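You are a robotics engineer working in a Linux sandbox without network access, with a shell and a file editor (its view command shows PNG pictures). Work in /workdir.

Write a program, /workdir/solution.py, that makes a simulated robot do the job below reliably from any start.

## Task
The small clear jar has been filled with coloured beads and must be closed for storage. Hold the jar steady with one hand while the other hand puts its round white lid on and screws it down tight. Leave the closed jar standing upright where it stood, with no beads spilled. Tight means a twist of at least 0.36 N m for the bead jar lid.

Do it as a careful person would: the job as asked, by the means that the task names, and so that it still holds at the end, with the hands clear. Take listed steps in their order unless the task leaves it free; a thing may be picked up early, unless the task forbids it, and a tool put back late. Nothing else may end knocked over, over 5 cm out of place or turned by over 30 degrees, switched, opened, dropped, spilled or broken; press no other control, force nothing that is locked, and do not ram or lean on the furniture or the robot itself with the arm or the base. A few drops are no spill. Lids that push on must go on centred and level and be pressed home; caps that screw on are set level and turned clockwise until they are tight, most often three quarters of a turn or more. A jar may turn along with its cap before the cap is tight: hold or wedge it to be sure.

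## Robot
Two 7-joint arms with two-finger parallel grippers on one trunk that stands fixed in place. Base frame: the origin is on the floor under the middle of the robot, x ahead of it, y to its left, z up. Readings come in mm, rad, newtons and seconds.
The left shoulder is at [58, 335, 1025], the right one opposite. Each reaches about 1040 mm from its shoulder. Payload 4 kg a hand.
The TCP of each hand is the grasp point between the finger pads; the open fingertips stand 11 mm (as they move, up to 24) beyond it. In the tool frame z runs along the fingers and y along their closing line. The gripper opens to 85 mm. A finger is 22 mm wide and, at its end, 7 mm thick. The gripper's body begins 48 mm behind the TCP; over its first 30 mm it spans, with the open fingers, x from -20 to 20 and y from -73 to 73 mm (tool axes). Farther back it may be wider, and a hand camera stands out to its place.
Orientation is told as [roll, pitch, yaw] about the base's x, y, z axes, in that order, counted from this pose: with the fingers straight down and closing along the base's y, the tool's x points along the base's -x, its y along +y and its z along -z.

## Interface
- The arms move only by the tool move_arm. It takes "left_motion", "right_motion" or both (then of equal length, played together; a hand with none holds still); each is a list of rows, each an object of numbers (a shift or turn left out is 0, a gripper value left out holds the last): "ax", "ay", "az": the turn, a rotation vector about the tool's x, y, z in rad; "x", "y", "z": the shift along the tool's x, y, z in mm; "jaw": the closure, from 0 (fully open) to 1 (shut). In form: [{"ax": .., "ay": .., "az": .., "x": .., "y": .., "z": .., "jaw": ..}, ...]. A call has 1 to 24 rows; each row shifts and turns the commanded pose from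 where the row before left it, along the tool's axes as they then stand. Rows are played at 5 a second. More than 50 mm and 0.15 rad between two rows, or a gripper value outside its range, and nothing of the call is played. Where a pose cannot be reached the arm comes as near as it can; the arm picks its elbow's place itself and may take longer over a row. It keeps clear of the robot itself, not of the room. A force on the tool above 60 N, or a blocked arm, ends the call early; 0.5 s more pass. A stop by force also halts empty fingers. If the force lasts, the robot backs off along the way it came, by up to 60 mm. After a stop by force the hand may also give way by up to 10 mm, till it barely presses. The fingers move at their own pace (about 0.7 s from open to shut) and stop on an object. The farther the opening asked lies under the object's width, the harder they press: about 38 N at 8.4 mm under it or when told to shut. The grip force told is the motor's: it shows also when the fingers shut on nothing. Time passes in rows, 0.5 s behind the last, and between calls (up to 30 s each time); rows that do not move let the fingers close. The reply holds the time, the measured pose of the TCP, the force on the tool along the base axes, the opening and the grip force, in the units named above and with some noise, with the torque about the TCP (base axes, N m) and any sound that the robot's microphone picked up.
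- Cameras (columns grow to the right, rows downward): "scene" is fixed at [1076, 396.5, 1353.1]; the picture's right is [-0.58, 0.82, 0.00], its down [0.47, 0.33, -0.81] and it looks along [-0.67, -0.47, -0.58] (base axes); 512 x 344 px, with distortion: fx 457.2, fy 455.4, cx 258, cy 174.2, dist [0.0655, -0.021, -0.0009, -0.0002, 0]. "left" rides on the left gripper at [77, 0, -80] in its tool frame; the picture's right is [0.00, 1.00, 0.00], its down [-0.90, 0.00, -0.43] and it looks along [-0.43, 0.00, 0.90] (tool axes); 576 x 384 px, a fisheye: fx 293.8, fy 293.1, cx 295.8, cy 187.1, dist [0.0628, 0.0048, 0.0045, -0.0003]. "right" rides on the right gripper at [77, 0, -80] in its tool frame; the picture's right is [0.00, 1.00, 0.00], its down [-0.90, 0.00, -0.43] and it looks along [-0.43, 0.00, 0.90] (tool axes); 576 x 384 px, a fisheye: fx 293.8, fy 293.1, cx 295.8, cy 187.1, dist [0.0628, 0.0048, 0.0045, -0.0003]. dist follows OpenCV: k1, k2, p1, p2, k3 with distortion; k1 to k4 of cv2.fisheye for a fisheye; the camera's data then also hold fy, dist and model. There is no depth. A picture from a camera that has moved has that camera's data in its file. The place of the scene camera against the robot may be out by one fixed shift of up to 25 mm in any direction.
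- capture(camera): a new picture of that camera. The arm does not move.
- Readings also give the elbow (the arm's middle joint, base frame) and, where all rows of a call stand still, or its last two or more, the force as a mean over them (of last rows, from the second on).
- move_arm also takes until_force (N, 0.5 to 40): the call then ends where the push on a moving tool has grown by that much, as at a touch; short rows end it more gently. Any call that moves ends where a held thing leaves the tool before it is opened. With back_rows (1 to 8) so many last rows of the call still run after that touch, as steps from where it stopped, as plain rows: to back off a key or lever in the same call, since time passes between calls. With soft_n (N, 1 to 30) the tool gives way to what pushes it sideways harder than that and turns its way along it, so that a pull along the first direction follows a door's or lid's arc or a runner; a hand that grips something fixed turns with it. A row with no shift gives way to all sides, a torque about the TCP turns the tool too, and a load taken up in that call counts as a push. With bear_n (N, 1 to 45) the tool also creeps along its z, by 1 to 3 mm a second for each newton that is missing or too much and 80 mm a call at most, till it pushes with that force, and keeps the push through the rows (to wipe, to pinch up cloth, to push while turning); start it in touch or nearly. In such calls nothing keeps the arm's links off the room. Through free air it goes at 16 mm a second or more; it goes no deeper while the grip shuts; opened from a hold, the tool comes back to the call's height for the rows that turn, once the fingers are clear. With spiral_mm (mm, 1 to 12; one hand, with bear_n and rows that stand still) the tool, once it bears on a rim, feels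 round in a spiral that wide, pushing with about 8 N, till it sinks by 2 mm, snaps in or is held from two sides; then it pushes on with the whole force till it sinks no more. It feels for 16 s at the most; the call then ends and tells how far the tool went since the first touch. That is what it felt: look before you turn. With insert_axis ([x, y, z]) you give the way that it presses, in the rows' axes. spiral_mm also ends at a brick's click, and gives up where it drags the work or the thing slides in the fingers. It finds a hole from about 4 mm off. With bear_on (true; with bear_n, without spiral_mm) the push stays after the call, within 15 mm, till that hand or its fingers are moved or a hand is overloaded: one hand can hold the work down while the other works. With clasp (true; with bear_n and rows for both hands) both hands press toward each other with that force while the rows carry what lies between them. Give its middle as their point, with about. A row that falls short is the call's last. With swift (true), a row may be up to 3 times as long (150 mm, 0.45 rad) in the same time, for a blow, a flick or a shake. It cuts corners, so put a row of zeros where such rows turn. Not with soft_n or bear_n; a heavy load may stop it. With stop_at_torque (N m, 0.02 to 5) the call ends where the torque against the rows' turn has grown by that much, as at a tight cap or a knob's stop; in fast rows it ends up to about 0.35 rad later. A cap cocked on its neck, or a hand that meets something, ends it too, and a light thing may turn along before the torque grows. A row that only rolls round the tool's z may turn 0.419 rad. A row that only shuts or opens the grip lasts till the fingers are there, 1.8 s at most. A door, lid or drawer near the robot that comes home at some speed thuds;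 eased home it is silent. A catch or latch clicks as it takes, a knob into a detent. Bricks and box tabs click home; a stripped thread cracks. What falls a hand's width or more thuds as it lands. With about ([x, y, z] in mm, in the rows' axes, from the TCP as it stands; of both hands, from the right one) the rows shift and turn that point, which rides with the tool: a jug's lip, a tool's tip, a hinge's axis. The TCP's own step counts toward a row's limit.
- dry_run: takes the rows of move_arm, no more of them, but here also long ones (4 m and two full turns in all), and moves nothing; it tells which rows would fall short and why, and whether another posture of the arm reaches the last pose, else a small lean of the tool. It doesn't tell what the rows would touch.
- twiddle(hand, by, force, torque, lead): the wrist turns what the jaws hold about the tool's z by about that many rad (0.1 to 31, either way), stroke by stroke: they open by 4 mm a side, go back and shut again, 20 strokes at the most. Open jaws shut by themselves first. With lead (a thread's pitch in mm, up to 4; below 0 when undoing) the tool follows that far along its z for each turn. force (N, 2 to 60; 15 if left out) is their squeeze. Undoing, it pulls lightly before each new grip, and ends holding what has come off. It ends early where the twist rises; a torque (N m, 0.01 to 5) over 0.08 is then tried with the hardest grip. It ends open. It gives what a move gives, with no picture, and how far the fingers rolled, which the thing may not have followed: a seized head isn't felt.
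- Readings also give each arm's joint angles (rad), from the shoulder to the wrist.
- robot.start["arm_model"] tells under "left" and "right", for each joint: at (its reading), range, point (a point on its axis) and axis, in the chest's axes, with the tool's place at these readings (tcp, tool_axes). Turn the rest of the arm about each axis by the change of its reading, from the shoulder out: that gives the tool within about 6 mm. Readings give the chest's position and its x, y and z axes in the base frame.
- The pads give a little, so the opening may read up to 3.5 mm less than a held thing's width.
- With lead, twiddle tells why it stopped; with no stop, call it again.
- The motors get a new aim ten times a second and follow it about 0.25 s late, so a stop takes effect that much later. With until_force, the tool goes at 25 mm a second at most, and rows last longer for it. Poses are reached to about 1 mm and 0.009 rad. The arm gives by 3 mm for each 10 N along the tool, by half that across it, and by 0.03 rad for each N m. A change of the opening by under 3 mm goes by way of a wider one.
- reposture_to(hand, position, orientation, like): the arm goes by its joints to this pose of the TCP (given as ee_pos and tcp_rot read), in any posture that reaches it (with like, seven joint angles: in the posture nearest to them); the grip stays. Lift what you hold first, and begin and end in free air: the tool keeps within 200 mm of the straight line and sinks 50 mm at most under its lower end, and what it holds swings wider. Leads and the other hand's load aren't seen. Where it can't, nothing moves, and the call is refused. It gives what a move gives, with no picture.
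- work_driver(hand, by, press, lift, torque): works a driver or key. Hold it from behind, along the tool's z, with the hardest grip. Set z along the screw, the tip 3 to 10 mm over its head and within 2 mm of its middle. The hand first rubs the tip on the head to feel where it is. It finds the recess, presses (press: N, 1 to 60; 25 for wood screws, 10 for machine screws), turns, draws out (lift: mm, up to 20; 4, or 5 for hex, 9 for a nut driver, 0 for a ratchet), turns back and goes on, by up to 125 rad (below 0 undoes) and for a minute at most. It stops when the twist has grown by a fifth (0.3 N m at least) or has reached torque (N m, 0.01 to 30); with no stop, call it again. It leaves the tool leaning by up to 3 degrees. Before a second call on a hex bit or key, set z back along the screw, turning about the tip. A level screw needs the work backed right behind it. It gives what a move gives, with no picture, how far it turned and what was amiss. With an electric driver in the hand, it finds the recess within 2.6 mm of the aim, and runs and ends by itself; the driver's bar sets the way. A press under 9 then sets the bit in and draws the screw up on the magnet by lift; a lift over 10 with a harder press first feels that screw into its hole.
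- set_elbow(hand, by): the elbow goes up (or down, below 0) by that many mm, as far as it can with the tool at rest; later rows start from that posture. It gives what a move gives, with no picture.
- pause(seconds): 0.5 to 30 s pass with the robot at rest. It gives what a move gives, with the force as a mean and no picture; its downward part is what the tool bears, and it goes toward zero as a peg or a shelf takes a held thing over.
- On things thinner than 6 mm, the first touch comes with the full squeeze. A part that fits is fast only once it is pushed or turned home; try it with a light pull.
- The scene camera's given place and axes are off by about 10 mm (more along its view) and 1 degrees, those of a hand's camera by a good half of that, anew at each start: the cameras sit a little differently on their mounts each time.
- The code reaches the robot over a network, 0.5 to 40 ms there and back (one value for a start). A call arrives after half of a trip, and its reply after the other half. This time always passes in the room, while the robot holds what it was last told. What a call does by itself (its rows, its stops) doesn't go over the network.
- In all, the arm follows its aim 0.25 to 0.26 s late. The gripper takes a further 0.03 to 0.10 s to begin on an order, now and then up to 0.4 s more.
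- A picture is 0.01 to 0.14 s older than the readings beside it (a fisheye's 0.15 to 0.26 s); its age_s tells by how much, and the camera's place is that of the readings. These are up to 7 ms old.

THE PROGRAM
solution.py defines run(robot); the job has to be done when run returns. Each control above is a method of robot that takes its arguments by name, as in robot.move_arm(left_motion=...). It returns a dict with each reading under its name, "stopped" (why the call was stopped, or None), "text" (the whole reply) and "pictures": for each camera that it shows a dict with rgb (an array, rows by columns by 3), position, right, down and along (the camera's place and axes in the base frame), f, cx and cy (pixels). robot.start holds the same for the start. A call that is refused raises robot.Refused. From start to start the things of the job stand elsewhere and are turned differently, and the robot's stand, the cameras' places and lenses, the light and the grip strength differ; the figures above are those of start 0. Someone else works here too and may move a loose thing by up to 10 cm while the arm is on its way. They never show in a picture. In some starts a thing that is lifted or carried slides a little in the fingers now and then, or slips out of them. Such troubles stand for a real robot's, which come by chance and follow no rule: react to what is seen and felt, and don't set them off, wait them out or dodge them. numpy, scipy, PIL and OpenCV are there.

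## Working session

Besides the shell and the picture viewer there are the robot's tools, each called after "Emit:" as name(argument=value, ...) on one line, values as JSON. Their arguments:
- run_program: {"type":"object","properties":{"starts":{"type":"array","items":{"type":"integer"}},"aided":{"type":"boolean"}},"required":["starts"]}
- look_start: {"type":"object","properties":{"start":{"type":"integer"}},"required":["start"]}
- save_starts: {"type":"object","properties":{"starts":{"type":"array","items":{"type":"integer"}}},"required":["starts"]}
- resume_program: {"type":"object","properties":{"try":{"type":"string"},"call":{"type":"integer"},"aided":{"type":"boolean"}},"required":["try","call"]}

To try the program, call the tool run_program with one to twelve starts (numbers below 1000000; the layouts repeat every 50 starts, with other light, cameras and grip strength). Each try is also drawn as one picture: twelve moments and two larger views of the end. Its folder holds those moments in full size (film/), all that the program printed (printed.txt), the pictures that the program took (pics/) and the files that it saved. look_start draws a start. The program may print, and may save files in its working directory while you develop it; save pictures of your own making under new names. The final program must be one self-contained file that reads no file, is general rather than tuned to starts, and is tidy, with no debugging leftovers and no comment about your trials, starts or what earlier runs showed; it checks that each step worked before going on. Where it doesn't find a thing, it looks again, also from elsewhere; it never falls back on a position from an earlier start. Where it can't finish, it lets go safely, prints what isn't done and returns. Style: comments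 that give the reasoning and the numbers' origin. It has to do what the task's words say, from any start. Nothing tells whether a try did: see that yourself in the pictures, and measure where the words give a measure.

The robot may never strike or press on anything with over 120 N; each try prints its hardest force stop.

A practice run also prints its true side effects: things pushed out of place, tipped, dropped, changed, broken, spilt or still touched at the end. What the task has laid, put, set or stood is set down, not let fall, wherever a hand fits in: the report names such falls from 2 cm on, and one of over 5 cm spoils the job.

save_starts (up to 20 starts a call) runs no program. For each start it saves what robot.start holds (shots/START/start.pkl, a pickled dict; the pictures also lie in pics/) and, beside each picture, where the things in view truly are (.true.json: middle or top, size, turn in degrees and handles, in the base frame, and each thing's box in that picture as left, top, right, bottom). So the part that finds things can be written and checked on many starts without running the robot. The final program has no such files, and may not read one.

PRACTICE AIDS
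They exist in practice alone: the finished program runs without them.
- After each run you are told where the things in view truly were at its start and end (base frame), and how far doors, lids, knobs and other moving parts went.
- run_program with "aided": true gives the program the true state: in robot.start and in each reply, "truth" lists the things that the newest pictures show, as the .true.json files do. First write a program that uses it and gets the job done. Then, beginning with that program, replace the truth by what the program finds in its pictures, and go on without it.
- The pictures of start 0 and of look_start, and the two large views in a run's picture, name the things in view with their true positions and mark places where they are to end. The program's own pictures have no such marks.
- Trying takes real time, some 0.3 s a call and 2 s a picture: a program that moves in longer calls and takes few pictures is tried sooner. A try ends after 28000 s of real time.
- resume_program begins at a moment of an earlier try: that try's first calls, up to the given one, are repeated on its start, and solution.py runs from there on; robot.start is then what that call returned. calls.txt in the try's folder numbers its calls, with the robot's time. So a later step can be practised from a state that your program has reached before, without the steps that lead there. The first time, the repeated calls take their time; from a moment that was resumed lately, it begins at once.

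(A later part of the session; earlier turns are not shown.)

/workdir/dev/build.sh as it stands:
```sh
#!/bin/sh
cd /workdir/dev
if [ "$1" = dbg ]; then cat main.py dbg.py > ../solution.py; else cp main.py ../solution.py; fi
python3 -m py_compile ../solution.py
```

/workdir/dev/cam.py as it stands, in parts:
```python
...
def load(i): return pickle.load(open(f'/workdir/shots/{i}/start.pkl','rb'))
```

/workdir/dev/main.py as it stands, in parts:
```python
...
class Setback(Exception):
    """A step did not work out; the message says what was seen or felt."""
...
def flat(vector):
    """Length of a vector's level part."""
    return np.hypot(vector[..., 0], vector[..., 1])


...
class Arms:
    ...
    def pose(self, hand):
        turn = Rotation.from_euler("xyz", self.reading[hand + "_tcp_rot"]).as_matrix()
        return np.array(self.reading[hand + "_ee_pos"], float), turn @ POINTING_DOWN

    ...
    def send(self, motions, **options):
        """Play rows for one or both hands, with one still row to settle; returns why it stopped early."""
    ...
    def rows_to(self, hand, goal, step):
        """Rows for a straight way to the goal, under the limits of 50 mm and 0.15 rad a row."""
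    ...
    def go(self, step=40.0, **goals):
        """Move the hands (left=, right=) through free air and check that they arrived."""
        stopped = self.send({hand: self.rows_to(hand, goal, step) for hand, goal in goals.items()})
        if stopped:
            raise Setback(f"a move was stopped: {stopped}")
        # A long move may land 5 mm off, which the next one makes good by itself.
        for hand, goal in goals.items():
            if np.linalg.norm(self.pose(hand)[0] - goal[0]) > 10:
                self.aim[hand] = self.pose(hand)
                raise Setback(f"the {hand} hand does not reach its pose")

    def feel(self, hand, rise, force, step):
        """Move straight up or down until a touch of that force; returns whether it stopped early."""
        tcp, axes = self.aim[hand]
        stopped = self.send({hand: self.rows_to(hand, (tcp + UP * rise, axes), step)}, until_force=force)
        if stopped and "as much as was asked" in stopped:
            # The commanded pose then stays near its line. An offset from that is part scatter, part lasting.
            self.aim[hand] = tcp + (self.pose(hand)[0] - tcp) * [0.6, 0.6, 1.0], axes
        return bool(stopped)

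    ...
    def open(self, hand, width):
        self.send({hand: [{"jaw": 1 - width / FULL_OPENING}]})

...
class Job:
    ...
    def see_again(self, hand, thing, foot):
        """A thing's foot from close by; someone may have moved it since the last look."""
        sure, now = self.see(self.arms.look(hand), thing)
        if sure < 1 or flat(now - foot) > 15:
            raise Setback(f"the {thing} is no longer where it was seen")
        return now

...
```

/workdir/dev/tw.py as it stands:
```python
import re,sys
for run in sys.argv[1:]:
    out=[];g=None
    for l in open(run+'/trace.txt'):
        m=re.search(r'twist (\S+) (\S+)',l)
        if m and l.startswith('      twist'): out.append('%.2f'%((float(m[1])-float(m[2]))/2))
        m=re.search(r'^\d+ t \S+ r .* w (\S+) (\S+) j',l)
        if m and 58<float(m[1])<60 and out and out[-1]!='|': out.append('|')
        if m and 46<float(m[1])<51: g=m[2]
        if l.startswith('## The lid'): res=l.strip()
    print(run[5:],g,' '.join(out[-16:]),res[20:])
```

Emit:
run_program(starts=[65,66,67,68,69,70,71,72,73,74,75,76], aided=true)

```text
start 65: the program ran to its end; ended at 237 s after 162 calls; force stops 0; side effects: none; picture: runs/021_start65/film.png
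truly, at the start (base frame, mm): bead jar middle [870.0, 44.0, 828.0], turned -71.0 degrees
truly, at the end (base frame, mm): bead jar middle [869.0, 44.0, 828.0], turned -81.0 degrees; bead jar lid middle [869.0, 44.0, 854.0], turned 19.0 degrees
truly, parts that move: stamping press lid turns from 0 (shut) to 181 (open) degrees: 181 at the start, 181 to 181 on the way, 181 at the end
The lid is tight: 0.58 N m after 276 degrees.
Done: the closed jar stands in its place.
calls 162 t 236.5

start 66: the program ran to its end; ended at 175 s after 119 calls; force stops 0; side effects: none; picture: runs/021_start66/film.png
truly, at the start (base frame, mm): bead jar middle [792.0, 135.0, 828.0], turned -104.0 degrees; bead jar lid middle [770.0, -40.0, 805.0], turned -90.0 degrees
truly, at the end (base frame, mm): bead jar middle [793.0, 135.0, 828.0], turned -105.0 degrees; bead jar lid middle [793.0, 135.0, 854.0], turned 28.0 degrees; cleaning cloth middle [805.0, -674.0, 803.0], its own corners [[696.0, -577.0, 803.0], [705.0, -772.0, 803.0], [901.0, -764.0, 806.0], [893.0, -570.0, 803.0]], 100% lying open
truly, parts that move: stamping press lid turns from 0 (shut) to 181 (open) degrees: 181 at the start, 181 to 181 on the way, 181 at the end
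The lid is tight: 0.59 N m after 266 degrees.
Done: the closed jar stands in its place.
calls 119 t 175.3

start 67: the program ran to its end; ended at 246 s after 170 calls; force stops 0; side effects: none; picture: runs/021_start67/film.png
truly, at the start (base frame, mm): bead jar middle [858.0, 208.0, 828.0], turned 37.0 degrees; bead jar lid middle [820.0, -140.0, 805.0], turned -90.0 degrees
truly, at the end (base frame, mm): bead jar middle [859.0, 209.0, 828.0], turned 39.0 degrees; bead jar lid middle [859.0, 209.0, 854.0], turned 26.0 degrees
truly, parts that move: stamping press lid turns from 0 (shut) to 181 (open) degrees: 181 at the start, 181 to 181 on the way, 181 at the end
The lid is tight: 0.63 N m after 266 degrees.
Done: the closed jar stands in its place.
calls 170 t 246.2

start 68: the program ran to its end; ended at 252 s after 166 calls; force stops 0; side effects: none; picture: runs/021_start68/film.png
truly, at the start (base frame, mm): bead jar middle [893.0, 142.0, 828.0], turned 137.0 degrees
truly, at the end (base frame, mm): bead jar middle [895.0, 142.0, 828.0], turned 127.0 degrees; bead jar lid middle [895.0, 142.0, 854.0], turned 20.0 degrees
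truly, parts that move: stamping press lid turns from 0 (shut) to 181 (open) degrees: 181 at the start, 181 to 181 on the way, 181 at the end
The lid is tight: 0.53 N m after 271 degrees.
Done: the closed jar stands in its place.
calls 166 t 251.9

start 69: the program ran to its end; ended at 240 s after 163 calls; force stops 0; side effects: none; picture: runs/021_start69/film.png
truly, at the start (base frame, mm): bead jar middle [899.0, 218.0, 828.0], turned -4.0 degrees
truly, at the end (base frame, mm): bead jar middle [903.0, 218.0, 828.0], turned -3.0 degrees; bead jar lid middle [903.0, 218.0, 854.0], turned 27.0 degrees
truly, parts that move: stamping press lid turns from 0 (shut) to 181 (open) degrees: 181 at the start, 181 to 181 on the way, 181 at the end
The lid is tight: 0.59 N m after 266 degrees.
Done: the closed jar stands in its place.
calls 163 t 240.3

start 70: the program ran to its end; ended at 247 s after 174 calls; force stops 0; side effects: none; picture: runs/021_start70/film.png
truly, at the start (base frame, mm): bead jar middle [689.0, -107.0, 828.0], turned -162.0 degrees
truly, at the end (base frame, mm): bead jar middle [690.0, -107.0, 828.0], turned -167.0 degrees; bead jar lid middle [690.0, -107.0, 854.0], turned 27.0 degrees; grey ink pad lid middle [929.0, -122.0, 820.0], turned 2.0 degrees; grey ink pad middle [929.0, -122.0, 814.0], turned 2.0 degrees
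truly, parts that move: stamping press lid turns from 0 (shut) to 181 (open) degrees: 181 at the start, 181 to 181 on the way, 181 at the end
The lid is tight: 0.60 N m after 272 degrees.
Done: the closed jar stands in its place.
calls 174 t 246.7

start 71: the program ran to its end; ended at 260 s after 177 calls; force stops 0; side effects: none; picture: runs/021_start71/film.png
truly, at the start (base frame, mm): bead jar middle [940.0, -67.0, 828.0], turned 60.0 degrees
truly, at the end (base frame, mm): bead jar middle [940.0, -66.0, 828.0], turned 50.0 degrees
truly, parts that move: stamping press lid turns from 0 (shut) to 181 (open) degrees: 181 at the start, 181 to 181 on the way, 181 at the end
Setback: the jar is no longer where it was seen
The lid is tight: 0.57 N m after 277 degrees.
Done: the closed jar stands in its place.
calls 177 t 260.3

start 72: the program ran to its end; ended at 239 s after 161 calls; force stops 0; side effects: none; picture: runs/021_start72/film.png
truly, at the start (base frame, mm): bead jar middle [783.0, -184.0, 828.0], turned 96.0 degrees
truly, at the end (base frame, mm): bead jar middle [779.0, -184.0, 828.0], turned 88.0 degrees; bead jar lid middle [779.0, -184.0, 854.0], turned 31.0 degrees
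truly, parts that move: stamping press lid turns from 0 (shut) to 181 (open) degrees: 181 at the start, 181 to 181 on the way, 181 at the end
The lid is tight: 0.57 N m after 271 degrees.
Done: the closed jar stands in its place.
calls 161 t 238.8

start 73: the program ran to its end; ended at 181 s after 125 calls; force stops 0; side effects: none; picture: runs/021_start73/film.png
truly, at the start (base frame, mm): bead jar middle [778.0, 76.0, 828.0], turned 82.0 degrees
truly, at the end (base frame, mm): bead jar middle [779.0, 78.0, 828.0], turned 74.0 degrees; bead jar lid middle [779.0, 78.0, 854.0], turned 19.0 degrees
truly, parts that move: stamping press lid turns from 0 (shut) to 181 (open) degrees: 181 at the start, 181 to 181 on the way, 181 at the end
The lid is tight: 0.57 N m after 272 degrees.
Done: the closed jar stands in its place.
calls 125 t 181.1

start 74: the program ran to its end; ended at 233 s after 155 calls; force stops 0; side effects: none; picture: runs/021_start74/film.png
truly, at the start (base frame, mm): bead jar middle [915.0, 52.0, 828.0], turned 2.0 degrees
truly, at the end (base frame, mm): bead jar middle [917.0, 53.0, 828.0], turned 1.0 degrees
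truly, parts that move: stamping press lid turns from 0 (shut) to 181 (open) degrees: 181 at the start, 181 to 181 on the way, 181 at the end
The lid is tight: 0.57 N m after 267 degrees.
Done: the closed jar stands in its place.
calls 155 t 233.1

start 75: the program ran to its end; ended at 197 s after 130 calls; force stops 0; side effects: none; picture: runs/021_start75/film.png
truly, at the start (base frame, mm): bead jar middle [706.0, 268.0, 828.0], turned 41.0 degrees
truly, at the end (base frame, mm): bead jar middle [707.0, 270.0, 828.0], turned 31.0 degrees; bead jar lid middle [707.0, 270.0, 854.0], turned 23.0 degrees
truly, parts that move: stamping press lid turns from 0 (shut) to 181 (open) degrees: 181 at the start, 181 to 181 on the way, 181 at the end
The lid is tight: 0.50 N m after 275 degrees.
Setback: the right hand does not reach its pose
Done: the closed jar stands in its place.
calls 130 t 196.6

start 76: the program ran to its end; ended at 249 s after 173 calls; force stops 0; side effects: none; picture: runs/021_start76/film.png
truly, at the start (base frame, mm): bead jar middle [792.0, 214.0, 828.0], turned -112.0 degrees
truly, at the end (base frame, mm): bead jar middle [792.0, 214.0, 828.0], turned -113.0 degrees; bead jar lid middle [792.0, 214.0, 854.0], turned 31.0 degrees
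truly, parts that move: stamping press lid turns from 0 (shut) to 181 (open) degrees: 181 at the start, 181 to 181 on the way, 181 at the end
The lid is tight: 0.57 N m after 265 degrees.
Done: the closed jar stands in its place.
calls 173 t 249.4
```

```bash
cd /workdir; grep -n -B14 "^## Setback" runs/021_start71/trace.txt | cut -c1-230; echo; grep -n -B12 -A10 "^## Setback" runs/021_start75/trace.txt | cut -c1-260
```

```text
51-      fit [869.8  -89.05 811.32] [0. 0.] 1.0
52-   >> see ['lid'] -> (np.float32(1.3748549), array([869.8 , -89.05, 800.32])) 0.1s
53-24 t 36.2 l 6 p [639.4, 359.4, 1059.1] F [0.1, -0.7, -0.1] T [0.04, -0.02, -0.04] w 85.1 0.0 j [ 0.6  0.9  2.2 -2.2]  
54-24 t 36.2 r 6 p [641.4, -360.7, 1058.3] F [0.4, 0.0, -0.8] T [0.0, 0.01, 0.01] w 85.2 0.0 j [ 0.6  0.9  2.2 -2.2]  
55-        err l go<both_to [-0.6 -0.6 -0.9] [-4.97  6.39 -3.34]
56-        err r go<both_to [ 1.4 -0.7 -1.7] [-1.41 -3.6   2.18]
57-   >> find [] -> (array([927.24, -57.95, 800.32]), array([869.8 , -89.05, 800.32])) 0.6s
58-   >> work_spot [array([927.24, -57.95, 800.32]), array([869.8 , -89.05, 800.32])] -> [800.    60.   800.32] 0.1s
59-25 t 37.5 l 2 p [639.4, 359.3, 1058.9] F [-0.4, 0.1, 0.4] T [0.0, -0.01, -0.01] w 70.2 0.2 j [ 0.6  0.9  2.2 -2.2]  
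60-        err l open<take [-0.6 -0.7 -1.1] [-3.55  7.4  -1.93]
61-26 t 41.1 l 14 p [914.6, -56.9, 916.3] F [-0.6, -0.1, 0.2] T [0.02, 0.0, 0.01] w 70.2 0.1 j [ 0.8  0.9  0.5 -1.3]  
62-        err l go<take [-3.7  -2.2   0.89] [-7.69  2.33 -5.26]
63-27 shot left jar[940.0, -67.0, 828.0] y60.0 t0 lid[870.0, -90.0, 805.0] y-90.0 t0
64-   >> see ['jar'] -> (np.float32(2.8266265), array([940.86, -68.5 , 800.32])) 0.1s
65:## Setback: the jar is no longer where it was seen

278-      twist 0.41 -0.41 [707.57 268.26 857.96] [-0.5 -0.1  0.3] [706.  276.2 826.8]
279-113 t 157.3 r 2 p [701.5, 265.9, 873.8] F [0.3, 1.2, 3.2] T [0.02, -0.04, 0.38] w 49.1 22.8 j [ 1.2  1.1  1.9 -2.9]  
280-        err r push<turn_lid [0.32 0.75 2.03] [ 2.63 -0.38 46.15]
281-      twist 0.37 -0.37 [707.63 268.53 857.93] [ 0.  -0.7  0.5] [706.2 276.2 826.7]
282-   >> screw_lid [array([707.48, 268.98, 800.2 ]), np.float64(63.0)] -> 0.49551672938758545 0.1s
283-## The lid is tight: 0.50 N m after 275 degrees.
284-114 t 158.4 r 2 p [701.3, 264.4, 871.9] F [0.0, -0.1, 0.0] T [-0.04, -0.02, 0.02] w 65.9 0.1 j [ 1.2  1.1  1.9 -2.9]  
285-        err r open<release [ 0.12 -0.75  0.13] [ 3.25 -0.05 37.86]
286-115 t 159.7 r 4 p [701.4, 264.8, 912.1] F [0.4, -1.0, -0.1] T [0.02, 0.01, -0.01] w 65.9 0.1 j [ 1.2  1.1  2.  -3. ]  
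287-        err r go<release [ 0.22 -0.35  0.04] [ 3.25 -0.05 37.86]
288-116 t 164.6 r 18 p [662.1, -361.2, 1058.0] F [-0.6, 0.7, 0.3] T [0.0, 0.0, 0.01] w 65.9 0.0 j [ 0.7  1.2  1.9 -2. ]  
289-        err r go<release [22.1 -1.2 -2. ] [ 1.39  1.42 38.01]
290:## Setback: the right hand does not reach its pose
291-117 t 166.3 r 2 p [662.8, -362.1, 1058.3] F [0.1, 0.7, 0.3] T [0.04, -0.02, 0.02] w 65.9 0.1 j [ 0.7  1.2  1.9 -2. ]  
292-        err r open<release [ 0.7 -0.9  0.3] [ 0. -0. -2.]
293-118 t 167.3 r 2 p [639.3, -360.1, 1060.0] F [-0.3, -0.2, -0.2] T [0.03, 0.05, 0.0] w 65.9 0.1 j [ 0.8  1.3  2.  -2.1]  
294-        err r go<release [-0.7 -0.1  0. ] [ 2.82 -1.61 -5.76]
295-119 t 168.5 r 2 p [640.2, -361.1, 1059.8] F [-0.4, 0.1, 0.2] T [-0.03, 0.0, 0.01] w 85.2 0.0 j [ 0.8  1.3  2.  -2. ]  
296-        err r open<release [ 0.2 -1.1 -0.2] [ 2.82 -1.61 -3.76]
297-120 t 175.6 reposture right [639.7, -360.1, 1060.1] [0.005, 0.785, -3.138] [-0.182, 0.22, -0.117, 1.874, -0.103, 0.265, 0.168] None
298-121 t 176.8 l 24 p [706.3, 276.9, 826.7] F [0.3, 0.0, 0.9] T [-0.02, 0.03, -0.01] w 47.4 23.1 j [-0.3  0.1  1.9 -0.9] stopped in row 3 (left hand): TOUCH 
299-        err l feel<withdraw [-0.1  0.3 44. ] [-1.  -0.1 -0. ]
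300-122 t 177.9 l 2 p [706.3, 276.9, 826.7] F [1.2, 0.2, 0.5] T [0.0, 0.0, 0.05] w 65.9 0.2 j [-0.3  0.1  1.9 -0.9]  
```

```bash
cd /workdir && for d in runs/021_*; do echo -n "$d taps $(grep -c 'feel<seat_lid' $d/trace.txt); "; done; echo; python3 dev/tw.py runs/021_* | cut -c1-170
```

```text
runs/021_start65 taps 1; runs/021_start66 taps 1; runs/021_start67 taps 4; runs/021_start68 taps 3; runs/021_start69 taps 2; runs/021_start70 taps 4; runs/021_start71 taps 2; runs/021_start72 taps 2; runs/021_start73 taps 2; runs/021_start74 taps 1; runs/021_start75 taps 2; runs/021_start76 taps 4; 
021_start65 30.8 0.03 | 0.03 0.05 0.07 0.01 0.06 | 0.18 0.32 0.27 0.37 0.49 0.55 0.53 0.58  0.58 N m after 276 degrees.
021_start66 40.9 0.05 0.06 0.02 | 0.01 0.04 0.04 0.07 0.00 | 0.15 0.39 0.43 0.54 0.53 0.58  0.59 N m after 266 degrees.
021_start67 34.2 0.07 0.03 0.03 | 0.00 0.03 0.08 0.05 0.03 | 0.15 0.35 0.47 0.54 0.55 0.63  0.63 N m after 266 degrees.
021_start68 44.2 0.06 0.07 | 0.01 0.06 0.04 0.04 0.04 | 0.17 0.33 0.46 0.50 0.31 0.47 0.53  0.53 N m after 271 degrees.
021_start69 37.4 0.03 0.04 0.04 | 0.02 0.04 0.06 0.04 0.02 | 0.12 0.34 0.45 0.49 0.55 0.59  0.59 N m after 266 degrees.
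021_start70 43.2 0.03 | 0.05 0.04 0.04 0.03 0.04 | 0.12 0.33 0.45 0.51 0.42 0.44 0.54 0.60  0.60 N m after 272 degrees.
021_start71 40.3 0.03 | 0.02 0.04 0.03 0.07 0.02 | 0.12 0.30 0.41 0.46 0.38 0.31 0.51 0.57  0.57 N m after 277 degrees.
021_start72 24.6 0.04 0.04 | 0.06 0.04 0.03 0.02 0.04 | 0.17 0.29 0.37 0.43 0.49 0.53 0.57  0.57 N m after 271 degrees.
021_start73 23.2 0.03 0.04 | 0.03 0.03 0.04 0.04 0.03 | 0.15 0.30 0.38 0.45 0.41 0.51 0.57  0.57 N m after 272 degrees.
021_start74 42.0 0.04 0.02 0.06 | 0.00 0.06 0.04 0.03 0.04 | 0.16 0.34 0.42 0.54 0.53 0.57  0.57 N m after 267 degrees.
021_start75 22.8 | 0.05 0.06 0.04 0.06 0.04 | 0.08 0.30 0.42 0.43 0.49 0.48 0.45 0.41 0.37  0.50 N m after 275 degrees.
021_start76 31.4 0.02 0.03 0.05 | 0.04 0.04 0.07 0.03 0.05 | 0.14 0.41 0.44 0.52 0.54 0.56  0.57 N m after 265 degrees.
```

```bash
cd /workdir && sed -n 240,281p runs/021_start75/trace.txt | grep -v "twist" | cut -c1-220; python3 - <<'E'
import pickle
s=pickle.load(open('/workdir/shots/0/start.pkl','rb'))
print([j['range'] for j in s['arm_model']['right']['joints']] if 'joints' in s['arm_model']['right'] else s['arm_model']['right'])
E
sed -n 38,52p runs/021_start71/trace.txt | cut -c1-200; sed -n 66,100p runs/021_start71/trace.txt | grep -E ">>|shot" | cut -c1-200
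```

```text
99 t 141.5 r 3 p [702.2, 263.7, 873.9] F [0.2, 0.3, 2.4] T [0.01, 0.01, 0.05] w 48.7 22.6 j [ 1.1  0.9  1.8 -2.5]  
        err r push<turn_lid [ 0.11 -0.18  1.5 ] [ 3.4  -1.84 41.33]
100 t 142.7 r 3 p [701.6, 264.3, 873.7] F [-0.2, -0.2, 3.4] T [0.01, 0.02, 0.06] w 48.7 22.7 j [ 1.1  1.   1.9 -2.8]  
        err r push<turn_lid [ 0.06 -0.46  1.63] [ 3.11 -2.3  39.96]
101 t 143.8 r 3 p [701.3, 264.7, 873.7] F [0.4, -0.4, 3.5] T [0.0, 0.02, 0.02] w 48.7 22.7 j [ 1.2  1.3  1.8 -3.1]  
        err r push<turn_lid [ 0.25 -0.93  1.81] [ 3.4  -2.43 34.29]
102 t 144.9 r 2 p [700.8, 265.5, 871.8] F [-0.2, 0.2, 0.6] T [0.01, -0.02, 0.01] w 58.6 0.0 j [ 1.2  1.3  1.8 -3.1]  
        err r open<turn_lid [-0.25 -0.13 -0.09] [ 2.59 -0.61 33.29]
103 t 147.0 r 7 p [704.9, 262.2, 874.2] F [0.3, -0.1, -0.3] T [0.02, 0.01, 0.0] w 58.6 0.1 j [ 0.8  0.7  1.7 -2. ]  
        err r go<turn_lid [0.46 0.21 0.33] [ 2.68  1.83 31.87]
104 t 148.6 r 2 p [704.9, 262.1, 874.2] F [0.0, -1.0, -0.1] T [-0.01, -0.03, 0.01] w 49.1 23.0 j [ 0.8  0.7  1.7 -2. ]  
        err r shut<turn_lid [0.46 0.11 0.33] [ 2.37  1.19 30.16]
105 t 149.7 r 3 p [703.7, 262.9, 874.0] F [-0.9, 0.5, 1.4] T [-0.06, 0.04, 0.07] w 49.1 22.9 j [ 0.9  0.7  1.7 -2.1]  
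        err r push<turn_lid [0.13 0.54 0.84] [ 4.56  0.33 39.5 ]
106 t 150.8 r 3 p [702.7, 263.2, 873.9] F [0.2, -0.6, 3.8] T [-0.04, 0.01, 0.29] w 49.1 22.6 j [ 1.   0.8  1.8 -2.2]  
        err r push<turn_lid [0.05 0.12 1.21] [ 4.57 -0.29 48.12]
107 t 151.8 r 2 p [702.3, 263.7, 873.8] F [0.6, 0.2, 1.9] T [-0.07, 0.02, 0.42] w 49.1 22.7 j [ 1.   0.9  1.8 -2.4]  
        err r push<turn_lid [0.07 0.26 1.2 ] [ 3.5  -1.66 45.42]
108 t 152.7 r 2 p [702.2, 263.8, 873.9] F [-0.3, -1.1, 3.5] T [-0.03, 0.0, 0.41] w 49.1 22.8 j [ 1.1  0.9  1.8 -2.5]  
        err r push<turn_lid [0.11 0.06 1.65] [ 3.42 -1.82 50.02]
109 t 153.6 r 2 p [702.1, 264.1, 873.9] F [-0.2, 0.5, 3.5] T [-0.05, -0.01, 0.49] w 49.1 22.7 j [ 1.1  0.9  1.8 -2.5]  
        err r push<turn_lid [0.25 0.28 1.75] [ 3.47 -4.4  55.46]
110 t 154.5 r 2 p [701.5, 264.9, 873.7] F [-0.3, -0.6, 2.3] T [-0.02, -0.01, 0.47] w 49.1 22.3 j [ 1.1  1.   1.9 -2.6]  
        err r push<turn_lid [-0.18  0.79  1.65] [ 3.32 -4.51 55.37]
111 t 155.5 r 2 p [701.5, 265.6, 873.8] F [-0.3, 0.6, 4.3] T [0.04, 0.01, 0.47] w 49.1 22.4 j [ 1.1  1.   1.9 -2.7]  
        err r push<turn_lid [0.01 1.37 2.02] [ 4.27 -6.29 50.27]
112 t 156.4 r 2 p [701.3, 265.5, 873.8] F [0.4, 1.8, 4.0] T [0.04, 0.02, 0.42] w 49.1 22.6 j [ 1.1  1.   1.9 -2.8]  
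        err r push<turn_lid [-0.    0.96  2.  ] [ 4.76 -3.63 49.05]
113 t 157.3 r 2 p [701.5, 265.9, 873.8] F [0.3, 1.2, 3.2] T [0.02, -0.04, 0.38] w 49.1 22.8 j [ 1.2  1.1  1.9 -2.9]  
        err r push<turn_lid [0.32 0.75 2.03] [ 2.63 -0.38 46.15]
{'at': [0.01553, 0.37036, -0.67911, 1.45526, 0.23283, 1.39731, 2.4398], 'range': [[-3.05433, 3.05433], [-2.19911, 2.19911], [-3.05433, 3.05433], [0.03491, 2.53073], [-3.05433, 3.05433], [-2.04204, 2.04204], [-3.05433, 3.05433]], 'point': [[60.0, -330.0, -128.4], [60.1, -335.4, 0.0], [136.3, -340.6, 196.1], [208.6, -334.5, 393.7], [361.7, -197.1, 359.2], [441.3, -129.6, 341.0], [441.2, -129.4, 173.5]], 'axis': [[0.0, 0.0, 1.0], [-0.0155, 0.9999, 0.0], [-0.3619, -0.0056, -0.9322], [-0.5976, 0.7689, 0.2273], [-0.7525, -0.6357, 0.1723], [-0.6453, 0.7639, 0.0001], [-0.0001, -0.0003, 1.0]], 'slides': [False, False, False, False, False, False, False], 'tcp': [441.2, -129.4, 31.5], 'tool_axes': [[-1.0, 0.0003, -0.0001], [0.0003, 1.0, 0.0003], [0.0001, 0.0003, -1.0]]}
20 shot right jar[940.0, -67.0, 828.0] y60.0 t0 lid[870.0, -90.0, 805.0] y-90.0 t0
   >> calibrate [] -> (np.float64(801.0843162850365), 4101, array([ 76.75,  -1.06, -78.32])) 2.3s
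   >> calibrate [] -> (np.float64(799.5523317521083), 2980, array([ 78.15,  -2.02, -92.98])) 2.4s
21 t 33.8 l 6 p [640.7, 200.5, 1020.3] F [0.9, -0.2, 0.3] T [-0.06, 0.02, 0.02] w 85.1 0.0 j [ 0.5  0.4  1.5 -1.4]  
21 t 33.8 r 6 p [639.6, -198.8, 1019.4] F [0.9, -0.1, -0.1] T [0.02, -0.04, -0.01] w 85.2 0.0 j [ 0.5  0.4  1.4 -1.4]  
        err l go<both_to [0.7 0.5 0.3] [-1.54  4.21 -1.85]
        err r go<both_to [-0.4  1.2 -0.6] [ 0.35 -1.29  1.79]
22 shot left jar[940.0, -67.0, 828.0] y60.0 t0 lid[870.0, -90.0, 805.0] y-90.0 t0
   >> see ['jar'] -> (np.float32(1.8335247), array([927.24, -57.95, 800.32])) 0.3s
      fit [868.26 -87.99 811.32] [0. 0.] 0.88
   >> see ['lid'] -> (np.float32(1.2899863), array([868.26, -87.99, 800.32])) 0.1s
23 shot right jar[940.0, -67.0, 828.0] y60.0 t0 lid[870.0, -90.0, 805.0] y-90.0 t0
   >> see ['jar'] -> (np.float32(0.83603257), array([937.5 , -67.  , 800.32])) 0.1s
      fit [869.8  -89.05 811.32] [0. 0.] 1.0
   >> see ['lid'] -> (np.float32(1.3748549), array([869.8 , -89.05, 800.32])) 0.1s
   >> let_go [] -> None 0.0s
37 shot left jar[940.0, -67.0, 828.0] y60.0 t0 lid[870.0, -90.0, 805.0] y-90.0 t0
   >> see ['jar'] -> (np.float32(1.963736), array([934.75, -61.28, 800.32])) 0.3s
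   >> see ['lid'] -> (np.float32(1.3018385), array([867.74, -89.95, 800.32])) 0.1s
38 shot right jar[940.0, -67.0, 828.0] y60.0 t0 lid[870.0, -90.0, 805.0] y-90.0 t0
   >> see ['jar'] -> (np.float32(1.8222984), array([935.39, -64.68, 800.32])) 0.2s
   >> see ['lid'] -> (np.float32(1.3803427), array([870.69, -89.6 , 800.32])) 0.1s
   >> find [] -> (array([934.75, -61.28, 800.32]), array([870.69, -89.6 , 800.32])) 0.6s
   >> work_spot [array([934.75, -61.28, 800.32]), array([870.69, -89.6 , 800.32])] -> [800.    40.   800.32] 0.1s
```

```bash
cd /workdir && grep -n "err r" runs/021_start75/trace.txt | awk 'NR>18 && NR<62' | cut -c1-110 | tr -s ' ' | paste - - ; sed -n '/go<turn_lid/,$p' runs/021_start75/trace.txt | grep " r " | grep -v err | head -8 | cut -c1-330; cat dev/mkset.py | head -40; ls runs/021_start71/pics | head -30
```

```text
105: err r feel<seat_lid [ 1.36 0.29 11.76] [ 3.85 -0.38 1.45]	112: err r go<seat_lid [ 0.34 -0.09 -0.7 ] [ 3.85 -0.38 1.45]
114: err r go<seat_lid [ 0.23 0.37 -0.14] [ 3.21 -1.64 0.04]	116: err r feel<seat_lid [0.53 0.47 6.66] [ 3.85 -0.38 1.45]
124: err r open<turn_lid [ 0.11 0.19 -0.2 ] [ 3.85 -0.38 1.45]	126: err r go<turn_lid [-0.07 0.81 -0.34] [ 3.85 -0.38 1.45]
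128: err r shut<turn_lid [ 0.43 0.41 -0.24] [ 3.21 -1.64 0.04]	130: err r push<turn_lid [0.42 0.23 0.43] [ 3.77 -2.64 1.66]
133: err r push<turn_lid [0.4 0.17 1.03] [ 2.14 -0.06 -2.3 ]	136: err r push<turn_lid [ 0.64 -0.08 1.22] [ 4.62 -3.46 3.33]
139: err r push<turn_lid [ 0.72 -0.19 1.57] [ 2.04 -0.65 -0.04]	142: err r push<turn_lid [ 0.86 -0.95 1.7 ] [ 2.59 -0.59 44.29]
145: err r open<turn_lid [ 0.16 -0.05 -0.4 ] [ 2.59 -0.59 44.29]	147: err r go<turn_lid [0.86 0.89 0.51] [ 6.58 0.71 36.58]
149: err r shut<turn_lid [0.06 0.09 0.11] [ 2.37 1.2 37.16]	151: err r push<turn_lid [ 0.02 -0.4 0.89] [ 4.96 0.92 42.2 ]
154: err r push<turn_lid [ 0.23 -0.51 1.26] [ 6.53 -1.11 43.83]	157: err r push<turn_lid [ 0.16 -0.78 1.5 ] [ 4.82 1.96 42.87]
160: err r push<turn_lid [ 0.55 -0.91 1.76] [ 7.3 0.31 40.92]	163: err r push<turn_lid [ 0.18 -0.95 1.74] [ 1.94 -0.89 38.58]
166: err r open<turn_lid [-0.52 -0.25 0.04] [ 1.94 -0.89 36.58]	168: err r go<turn_lid [ 0.18 0.39 -0.15] [ 2.63 -2.84 38.62]
170: err r shut<turn_lid [0.58 0.29 0.05] [ 2.63 -2.84 38.62]	172: err r push<turn_lid [0.69 0.21 0.73] [-0.33 0.22 41.66]
175: err r push<turn_lid [ 0.48 -0.36 0.98] [ 0.82 -4.5 44.45]	178: err r push<turn_lid [ 1.05 -0.19 1.51] [ 2.11 -0.32 38.33]
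181: err r push<turn_lid [ 0.89 -0.41 1.77] [ 0.73 -3.8 42.12]	184: err r push<turn_lid [ 1.07 -1.09 1.95] [ 1.78 1.23 39.29]
187: err r open<turn_lid [ 0.17 0.11 -0.45] [ 1.77 1.23 40.29]	189: err r go<turn_lid [ 0.48 -0.25 -0.3 ] [ 2.09 2.91 36.57]
191: err r shut<turn_lid [ 0.28 -0.25 -0.2 ] [ 2.71 4.18 37.99]	193: err r push<turn_lid [ 0.29 -0.51 0.55] [ 4.06 4.94 41.03]
196: err r push<turn_lid [ 0.4 -0.23 0.94] [ 2.07 2.89 36.82]	199: err r push<turn_lid [ 0.49 -0.42 0.86] [ 4.18 2.72 38.87]
202: err r push<turn_lid [ 0.47 -0.74 1.09] [ 5.64 1.64 42.2 ]	205: err r push<turn_lid [ 0.84 -0.46 1.24] [ 2.59 -0.6 35.29]
208: err r open<turn_lid [0.14 0.14 0.04] [ 2.59 -0.6 35.29]	210: err r go<turn_lid [ 0.35 -0.12 -0.06] [ 0.51 -2.61 34.91]
212: err r shut<turn_lid [ 0.45 -0.12 0.24] [ 0.51 -2.61 34.91]	214: err r push<turn_lid [ 0.44 -0.05 0.87] [ 4.61 -1.4 38.08]
217: err r push<turn_lid [ 0.4 -0.38 0.99] [ 0.25 -2.12 38.87]	220: err r push<turn_lid [ 0.42 -0.25 1.31] [ 0.16 -4.57 34.08]
223: err r push<turn_lid [ 0.34 -0.63 1.79] [ 4.17 -4. 39.96]	
56 t 86.7 r 2 p [704.6, 262.9, 876.3] F [0.5, -0.9, -0.5] T [0.03, 0.01, -0.03] w 49.0 22.8 j [ 0.8  0.5  2.  -2.1]  
57 t 87.8 r 3 p [703.8, 263.1, 876.2] F [-0.6, 0.1, -0.1] T [-0.02, 0.0, 0.04] w 49.0 22.8 j [ 0.9  0.5  2.  -2.2]  
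58 t 88.9 r 3 p [702.9, 263.7, 876.1] F [-0.3, -0.6, 2.0] T [0.03, -0.03, 0.06] w 49.0 22.4 j [ 0.9  0.6  2.  -2.4]  
59 t 90.0 r 3 p [702.4, 264.1, 875.9] F [0.7, -0.8, 2.3] T [0.01, -0.01, 0.06] w 49.0 22.6 j [ 1.   0.7  2.1 -2.6]  
60 t 91.2 r 3 p [702.0, 264.7, 875.9] F [0.8, -0.3, 3.0] T [0.05, -0.02, 0.0] w 49.0 22.9 j [ 1.1  0.9  2.1 -2.9]  
61 t 92.3 r 3 p [701.8, 264.8, 875.8] F [0.9, 0.2, 4.5] T [-0.01, 0.0, 0.07] w 49.0 22.8 j [ 1.2  1.3  1.8 -3. ]  
62 t 93.4 r 2 p [701.1, 265.7, 873.7] F [-0.4, 0.2, 0.0] T [-0.01, 0.0, 0.03] w 59.6 0.1 j [ 1.2  1.3  1.8 -3. ]  
63 t 95.5 r 7 p [705.2, 263.0, 876.6] F [-0.3, -0.5, 0.3] T [0.0, 0.01, 0.0] w 59.6 0.0 j [ 0.8  0.6  1.8 -2. ]  
# builds a set of (side, above) view pairs with the lid in hand
import sys,glob,pickle,numpy as np
from multiprocessing import Pool
import main
from main import *
R0=np.diag([-1.,1,-1])
def load(run):
    log=pickle.load(open(f'{run}/log.pkl','rb')); d={}
    for cam in HANDS:
        out=[];m=None
        for e in log:
            if e['cam']!=cam: continue
            s=e['last']; pose=np.array(s[cam+'_ee_pos']),Rotation.from_euler('xyz',s[cam+'_tcp_rot']).as_matrix()@R0
            if m is None: m=Mount(e['pic'],pose)
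            out.append((e,pose,m))
        vs=[View(e['pic'],p,m) for e,p,m in out[:6]]
        h,pts=calibrate(vs); d[cam]=(out,h,pts)
    return d
def one(run):
    d=load(run); L={e['n']:(e,p,m) for e,p,m in d['left'][0]}; res=[]; Rg=None
    for e,p,m in d['right'][0]:
        s=e['last']; T={t['name']:t for t in e['read'].get('truth',[])}
        if 'bead jar lid' not in T: continue
        t=T['bead jar lid']
        if 47.5<s['right_width']<52:
            if t['centre'][2]<810: Rg=p[1]; res.append(dict(run=run[-12:],n=e['n'],kind='desk',above=(e['pic'],p,m),truth=t,hs=(d['left'][1],d['right'][1])))
            elif e['n']-1 in L:
                el,pl,ml=L[e['n']-1]
                res.append(dict(run=run[-12:],n=e['n'],kind='air',above=(e['pic'],p,m),side=(el['pic'],pl,ml),truth=t,jar=T.get('bead jar'),hs=(d['left'][1],d['right'][1]),normal=None if Rg is None else p[1]@Rg.T@UP))
    return res
if __name__=='__main__':
    runs=[r for a in sys.argv[2:] for r in sorted(glob.glob('/workdir/runs/%s_start*'%a))]
    with Pool(4) as P: out=sum(P.map(one,runs),[])
    pickle.dump(out,open(sys.argv[1],'wb')); print(len(out))
000_left.json
000_left.png
000_right.json
000_right.png
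000_scene.json
000_scene.png
006_left.json
006_left.png
007_right.json
007_right.png
009_left.json
009_left.png
010_right.json
010_right.png
013_left.json
013_left.png
014_right.json
014_right.png
016_left.json
016_left.png
017_right.json
017_right.png
019_left.json
019_left.png
020_right.json
020_right.png
023_left.json
023_left.png
024_right.json
024_right.png
```

```bash
cd /workdir && cat > dev/t37.py <<'E'
import sys,glob,re,numpy as np
np.set_printoptions(precision=1,suppress=True,linewidth=200)
# far-view errors of the jar
E=[]
for f in sorted(glob.glob('runs/01[678]*/trace.txt')+glob.glob('runs/02[1-9]*/trace.txt')+glob.glob('runs/0[3-9]*/trace.txt')):
    tr=None
    for l in open(f):
        m=re.search(r'shot \w+ jar(\[.*?\])',l)
        if m: tr=np.array(eval(m[1]))
        m=re.search(r'>> find \[\] -> \(array\((\[.*?\])',l)
        if m and tr is not None:
            e=np.array(eval(m[1]))[:2]-tr[:2]; E.append(np.hypot(*e))
            if E[-1]>6: print(f[5:17],tr,e,'capped' if 'None' in l else '')
print(len(E),np.percentile(E,[50,90,99,100]))
E
python3 dev/t37.py; python3 - <<'E'
from PIL import Image
import glob
a=Image.open('/workdir/runs/021_start71/pics/023_left.png');b=Image.open('/workdir/runs/021_start71/pics/024_right.png')
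W=Image.new('RGB',(1152,384));W.paste(a,(0,0));W.paste(b,(576,0));W.resize((1728,576),Image.LANCZOS).save('/tmp/v.png')
E
```

```text
016_start19/ [779. 161. 828.] [6. 2.] 
017_start21/ [940. -67. 828.] [-10.6   6.4] 
017_start21/ [800.  40. 828.] [-0.1 -6.6] 
017_start24/ [915.  52. 828.] [-6.2  4.4] 
017_start24/ [800.  61. 828.] [-1.6  5.8] 
018_start29/ [875.  66. 828.] [ 0.9 -8. ] 
018_start29/ [799. 101. 828.] [  1.2 -11.2] 
018_start51/ [798. 100. 828.] [ 8.9 -1.1] 
018_start52/ [932. 249. 828.] [-11.1  -2.2] 
018_start56/ [908.  58. 828.] [ 5.9 -2.2] 
018_start57/ [801.   0. 828.] [ 5.7 -2.8] 
021_start68/ [800. 100. 828.] [-4.7  8.3] 
021_start71/ [940. -67. 828.] [-12.8   9. ] 
021_start71/ [940. -67. 828.] [-5.2  5.7] 
021_start73/ [778.  76. 828.] [1.4 9.8] 
021_start76/ [760. 201. 828.] [ 8.  -1.1] 
111 [ 2.2  6.6 12.2 15.6]
```

View /tmp/v.png

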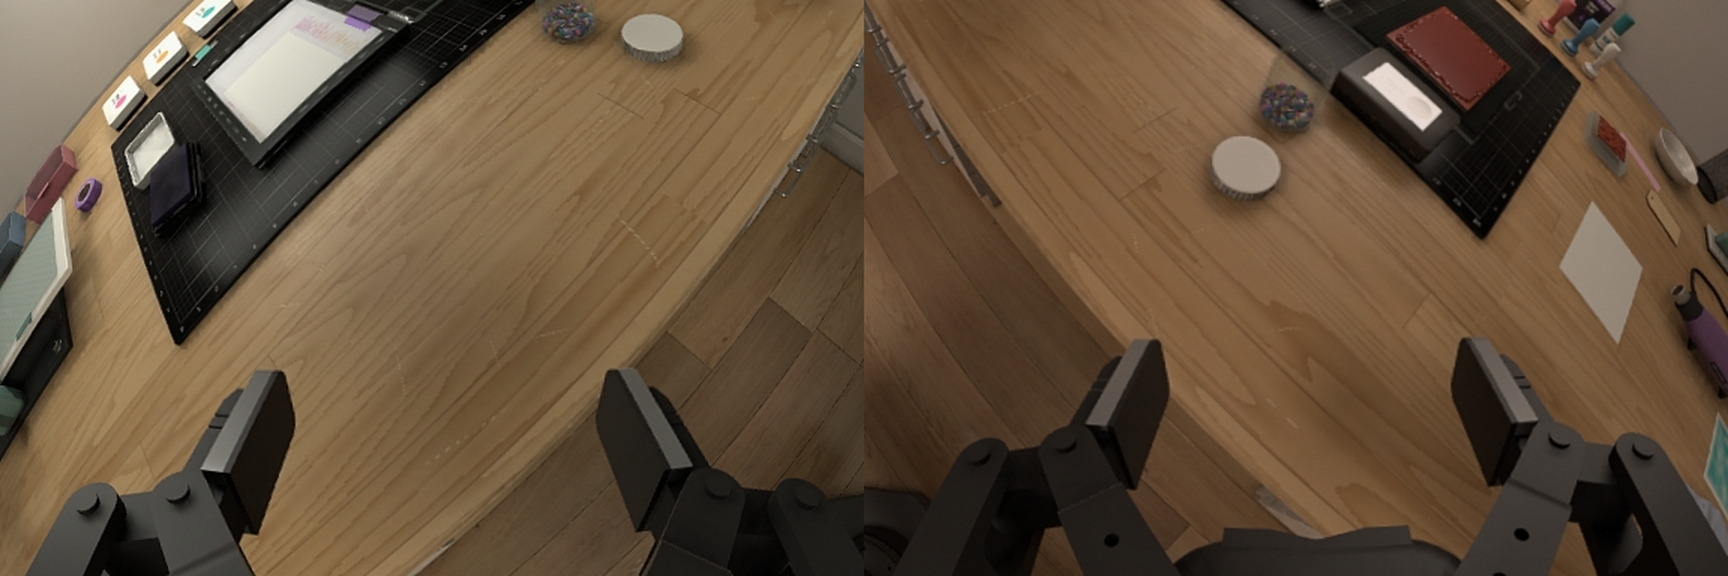

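```bash
cd /workdir && python3 - <<'E'
s=open('dev/main.py').read()
def rep(a,b):
    global s
    assert s.count(a)==1,(s.count(a),a)
    s=s.replace(a,b)
a=s.index('''        stopped = self.send({hand: self.rows_to(hand, goal, step) for hand, goal in goals.items()})''')
b=s.index("    def feel(self")
s=s[:a]+'''        for _ in range(2):
            stopped = self.send({hand: self.rows_to(hand, goal, step) for hand, goal in goals.items()})
            if stopped:
                raise Setback(f"a move was stopped: {stopped}")
            # A long move may land 5 mm off, which the next one makes good by itself. More than twice that
            # means that the commanded pose has shifted, as it does when a joint meets its limit.
            goals = {hand: goal for hand, goal in goals.items() if np.linalg.norm(self.pose(hand)[0] - goal[0]) > 10}
            if not goals:
                return
            self.aim.update({hand: self.pose(hand) for hand in goals})
        raise Setback("a hand does not reach its pose")

'''+s[b:]
rep('''        if sure < 1 or flat(now - foot) > 15:
''','''        if sure < 1 or flat(now - foot) > 25:  # a look from afar may be off by 15 mm
''')
open('dev/main.py','w').write(s)
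E
sh dev/build.sh dbg
```

```text
(no output)
```

Emit:
run_program(starts=[77,78,79,100,101,102,103,104,105,106,107,108], aided=true)

```text
start 77: the program ran to its end; ended at 186 s after 130 calls; force stops 0; side effects: none; picture: runs/022_start77/film.png
truly, at the start (base frame, mm): bead jar middle [738.0, 110.0, 828.0], turned 36.0 degrees; bead jar lid middle [770.0, -90.0, 805.0], turned -90.0 degrees
truly, at the end (base frame, mm): bead jar middle [739.0, 110.0, 828.0], turned 33.0 degrees; bead jar lid middle [739.0, 110.0, 854.0], turned 25.0 degrees; grey ink pad lid middle [929.0, -122.0, 820.0], turned 2.0 degrees; grey ink pad middle [929.0, -122.0, 814.0], turned 2.0 degrees
truly, parts that move: stamping press lid turns from 0 (shut) to 181 (open) degrees: 181 at the start, 181 to 181 on the way, 181 at the end
The lid is tight: 0.55 N m after 268 degrees.
Done: the closed jar stands in its place.
calls 130 t 186.2

start 78: the program ran to its end; ended at 187 s after 121 calls; force stops 0; side effects: none; picture: runs/022_start78/film.png
truly, at the start (base frame, mm): bead jar middle [753.0, 197.0, 828.0], turned -155.0 degrees; bead jar lid middle [820.0, -90.0, 805.0], turned -90.0 degrees
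truly, at the end (base frame, mm): bead jar middle [753.0, 199.0, 828.0], turned -162.0 degrees; bead jar lid middle [753.0, 199.0, 854.0], turned 22.0 degrees
truly, parts that move: stamping press lid turns from 0 (shut) to 181 (open) degrees: 181 at the start, 181 to 181 on the way, 181 at the end
The lid is tight: 0.60 N m after 274 degrees.
Done: the closed jar stands in its place.
calls 121 t 187.1

start 79: the program ran to its end; ended at 254 s after 169 calls; force stops 0; side effects: none; picture: runs/022_start79/film.png
truly, at the start (base frame, mm): bead jar middle [875.0, 66.0, 828.0], turned -159.0 degrees
truly, at the end (base frame, mm): bead jar middle [874.0, 69.0, 828.0], turned -166.0 degrees; bead jar lid middle [874.0, 69.0, 854.0], turned 21.0 degrees
truly, parts that move: stamping press lid turns from 0 (shut) to 181 (open) degrees: 181 at the start, 181 to 181 on the way, 181 at the end
The lid is tight: 0.50 N m after 271 degrees.
Done: the closed jar stands in its place.
calls 169 t 253.6

start 100: the program ran to its end; ended at 180 s after 124 calls; force stops 0; side effects: none; picture: runs/022_start100/film.png
truly, at the start (base frame, mm): bead jar middle [734.0, 176.0, 828.0], turned 58.0 degrees; bead jar lid middle [770.0, -90.0, 805.0], turned -90.0 degrees
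truly, at the end (base frame, mm): bead jar middle [733.0, 176.0, 828.0], turned 54.0 degrees; bead jar lid middle [733.0, 176.0, 854.0], turned 29.0 degrees; grey ink pad lid middle [929.0, -122.0, 820.0], turned 2.0 degrees; grey ink pad middle [929.0, -122.0, 814.0], turned 2.0 degrees
truly, parts that move: stamping press lid turns from 0 (shut) to 181 (open) degrees: 181 at the start, 181 to 181 on the way, 181 at the end
The lid is tight: 0.57 N m after 267 degrees.
Done: the closed jar stands in its place.
calls 124 t 179.7

start 101: the program ran to its end; ended at 323 s after 227 calls; force stops 0; side effects: none; picture: runs/022_start101/film.png
truly, at the start (base frame, mm): bead jar middle [904.0, 147.0, 828.0], turned -30.0 degrees
truly, at the end (base frame, mm): bead jar middle [904.0, 147.0, 828.0], turned -31.0 degrees; bead jar lid middle [904.0, 147.0, 854.0], turned 34.0 degrees
truly, parts that move: stamping press lid turns from 0 (shut) to 181 (open) degrees: 181 at the start, 181 to 181 on the way, 181 at the end
Setback: a move was stopped: stopped in row 7 (right hand): the held thing left the tool; the commanded pose is now the measured one
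The lid is tight: 0.59 N m after 264 degrees.
Done: the closed jar stands in its place.
calls 227 t 323.4

start 102: the program ran to its end; ended at 249 s after 168 calls; force stops 0; side effects: none; picture: runs/022_start102/film.png
truly, at the start (base frame, mm): bead jar middle [932.0, 249.0, 828.0], turned 141.0 degrees
truly, at the end (base frame, mm): bead jar middle [934.0, 249.0, 828.0], turned 145.0 degrees; bead jar lid middle [934.0, 249.0, 854.0], turned 32.0 degrees
truly, parts that move: stamping press lid turns from 0 (shut) to 181 (open) degrees: 181 at the start, 181 to 181 on the way, 181 at the end
The lid is tight: 0.57 N m after 264 degrees.
Setback: the jar does not stand in its place
Done: the closed jar stands in its place.
calls 168 t 249.1

start 103: the program ran to its end; ended at 233 s after 155 calls; force stops 0; side effects: none; picture: runs/022_start103/film.png
truly, at the start (base frame, mm): bead jar middle [714.0, 228.0, 828.0], turned -107.0 degrees; bead jar lid middle [770.0, -90.0, 805.0], turned -90.0 degrees
truly, at the end (base frame, mm): bead jar middle [713.0, 227.0, 828.0], turned -109.0 degrees; bead jar lid middle [713.0, 227.0, 854.0], turned 30.0 degrees; grey ink pad lid middle [929.0, -122.0, 820.0], turned 2.0 degrees; grey ink pad middle [929.0, -122.0, 814.0], turned 2.0 degrees
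truly, parts that move: stamping press lid turns from 0 (shut) to 181 (open) degrees: 181 at the start, 181 to 181 on the way, 181 at the end
The lid is tight: 0.59 N m after 266 degrees.
Done: the closed jar stands in its place.
calls 155 t 232.6

start 104: the program ran to its end; ended at 258 s after 176 calls; force stops 0; side effects: none; picture: runs/022_start104/film.png
truly, at the start (base frame, mm): bead jar middle [872.0, 130.0, 828.0], turned -127.0 degrees
truly, at the end (base frame, mm): bead jar middle [873.0, 129.0, 828.0], turned -133.0 degrees; bead jar lid middle [873.0, 129.0, 854.0], turned 25.0 degrees
truly, parts that move: stamping press lid turns from 0 (shut) to 181 (open) degrees: 181 at the start, 181 to 181 on the way, 181 at the end
The lid is tight: 0.61 N m after 271 degrees.
Done: the closed jar stands in its place.
calls 176 t 258.1

start 105: the program ran to its end; ended at 175 s after 118 calls; force stops 0; side effects: none; picture: runs/022_start105/film.png
truly, at the start (base frame, mm): bead jar middle [759.0, -34.0, 828.0], turned -90.0 degrees
truly, at the end (base frame, mm): bead jar middle [758.0, -35.0, 828.0], turned -90.0 degrees; bead jar lid middle [758.0, -35.0, 854.0], turned 29.0 degrees
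truly, parts that move: stamping press lid turns from 0 (shut) to 181 (open) degrees: 181 at the start, 181 to 181 on the way, 181 at the end
The lid is tight: 0.56 N m after 264 degrees.
Done: the closed jar stands in its place.
calls 118 t 175.3

start 106: the program ran to its end; ended at 246 s after 161 calls; force stops 0; side effects: none; picture: runs/022_start106/film.png
truly, at the start (base frame, mm): bead jar middle [908.0, 58.0, 828.0], turned -35.0 degrees
truly, at the end (base frame, mm): bead jar middle [910.0, 57.0, 828.0], turned -35.0 degrees
truly, parts that move: stamping press lid turns from 0 (shut) to 181 (open) degrees: 181 at the start, 181 to 181 on the way, 181 at the end
The lid is tight: 0.59 N m after 266 degrees.
Done: the closed jar stands in its place.
calls 161 t 246.3

start 107: the program ran to its end; ended at 256 s after 166 calls; force stops 0; side effects: none; picture: runs/022_start107/film.png
truly, at the start (base frame, mm): bead jar middle [892.0, -122.0, 828.0], turned -24.0 degrees
truly, at the end (base frame, mm): bead jar middle [895.0, -120.0, 828.0], turned -21.0 degrees; bead jar lid middle [895.0, -120.0, 854.0], turned 34.0 degrees
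truly, parts that move: stamping press lid turns from 0 (shut) to 181 (open) degrees: 181 at the start, 181 to 181 on the way, 181 at the end
The lid is tight: 0.56 N m after 265 degrees.
Setback: the jar does not stand in its place
Done: the closed jar stands in its place.
calls 166 t 256.3

start 108: the program ran to its end; ended at 241 s after 161 calls; force stops 0; side effects: none; picture: runs/022_start108/film.png
truly, at the start (base frame, mm): bead jar middle [929.0, 256.0, 828.0], turned -51.0 degrees
truly, at the end (base frame, mm): bead jar middle [931.0, 256.0, 828.0], turned -56.0 degrees; bead jar lid middle [931.0, 256.0, 854.0], turned 23.0 degrees
truly, parts that move: stamping press lid turns from 0 (shut) to 181 (open) degrees: 181 at the start, 181 to 181 on the way, 181 at the end
The lid is tight: 0.57 N m after 268 degrees.
Setback: it found no way there; nothing moved
Done: the closed jar stands in its place.
calls 160 t 241.2
```

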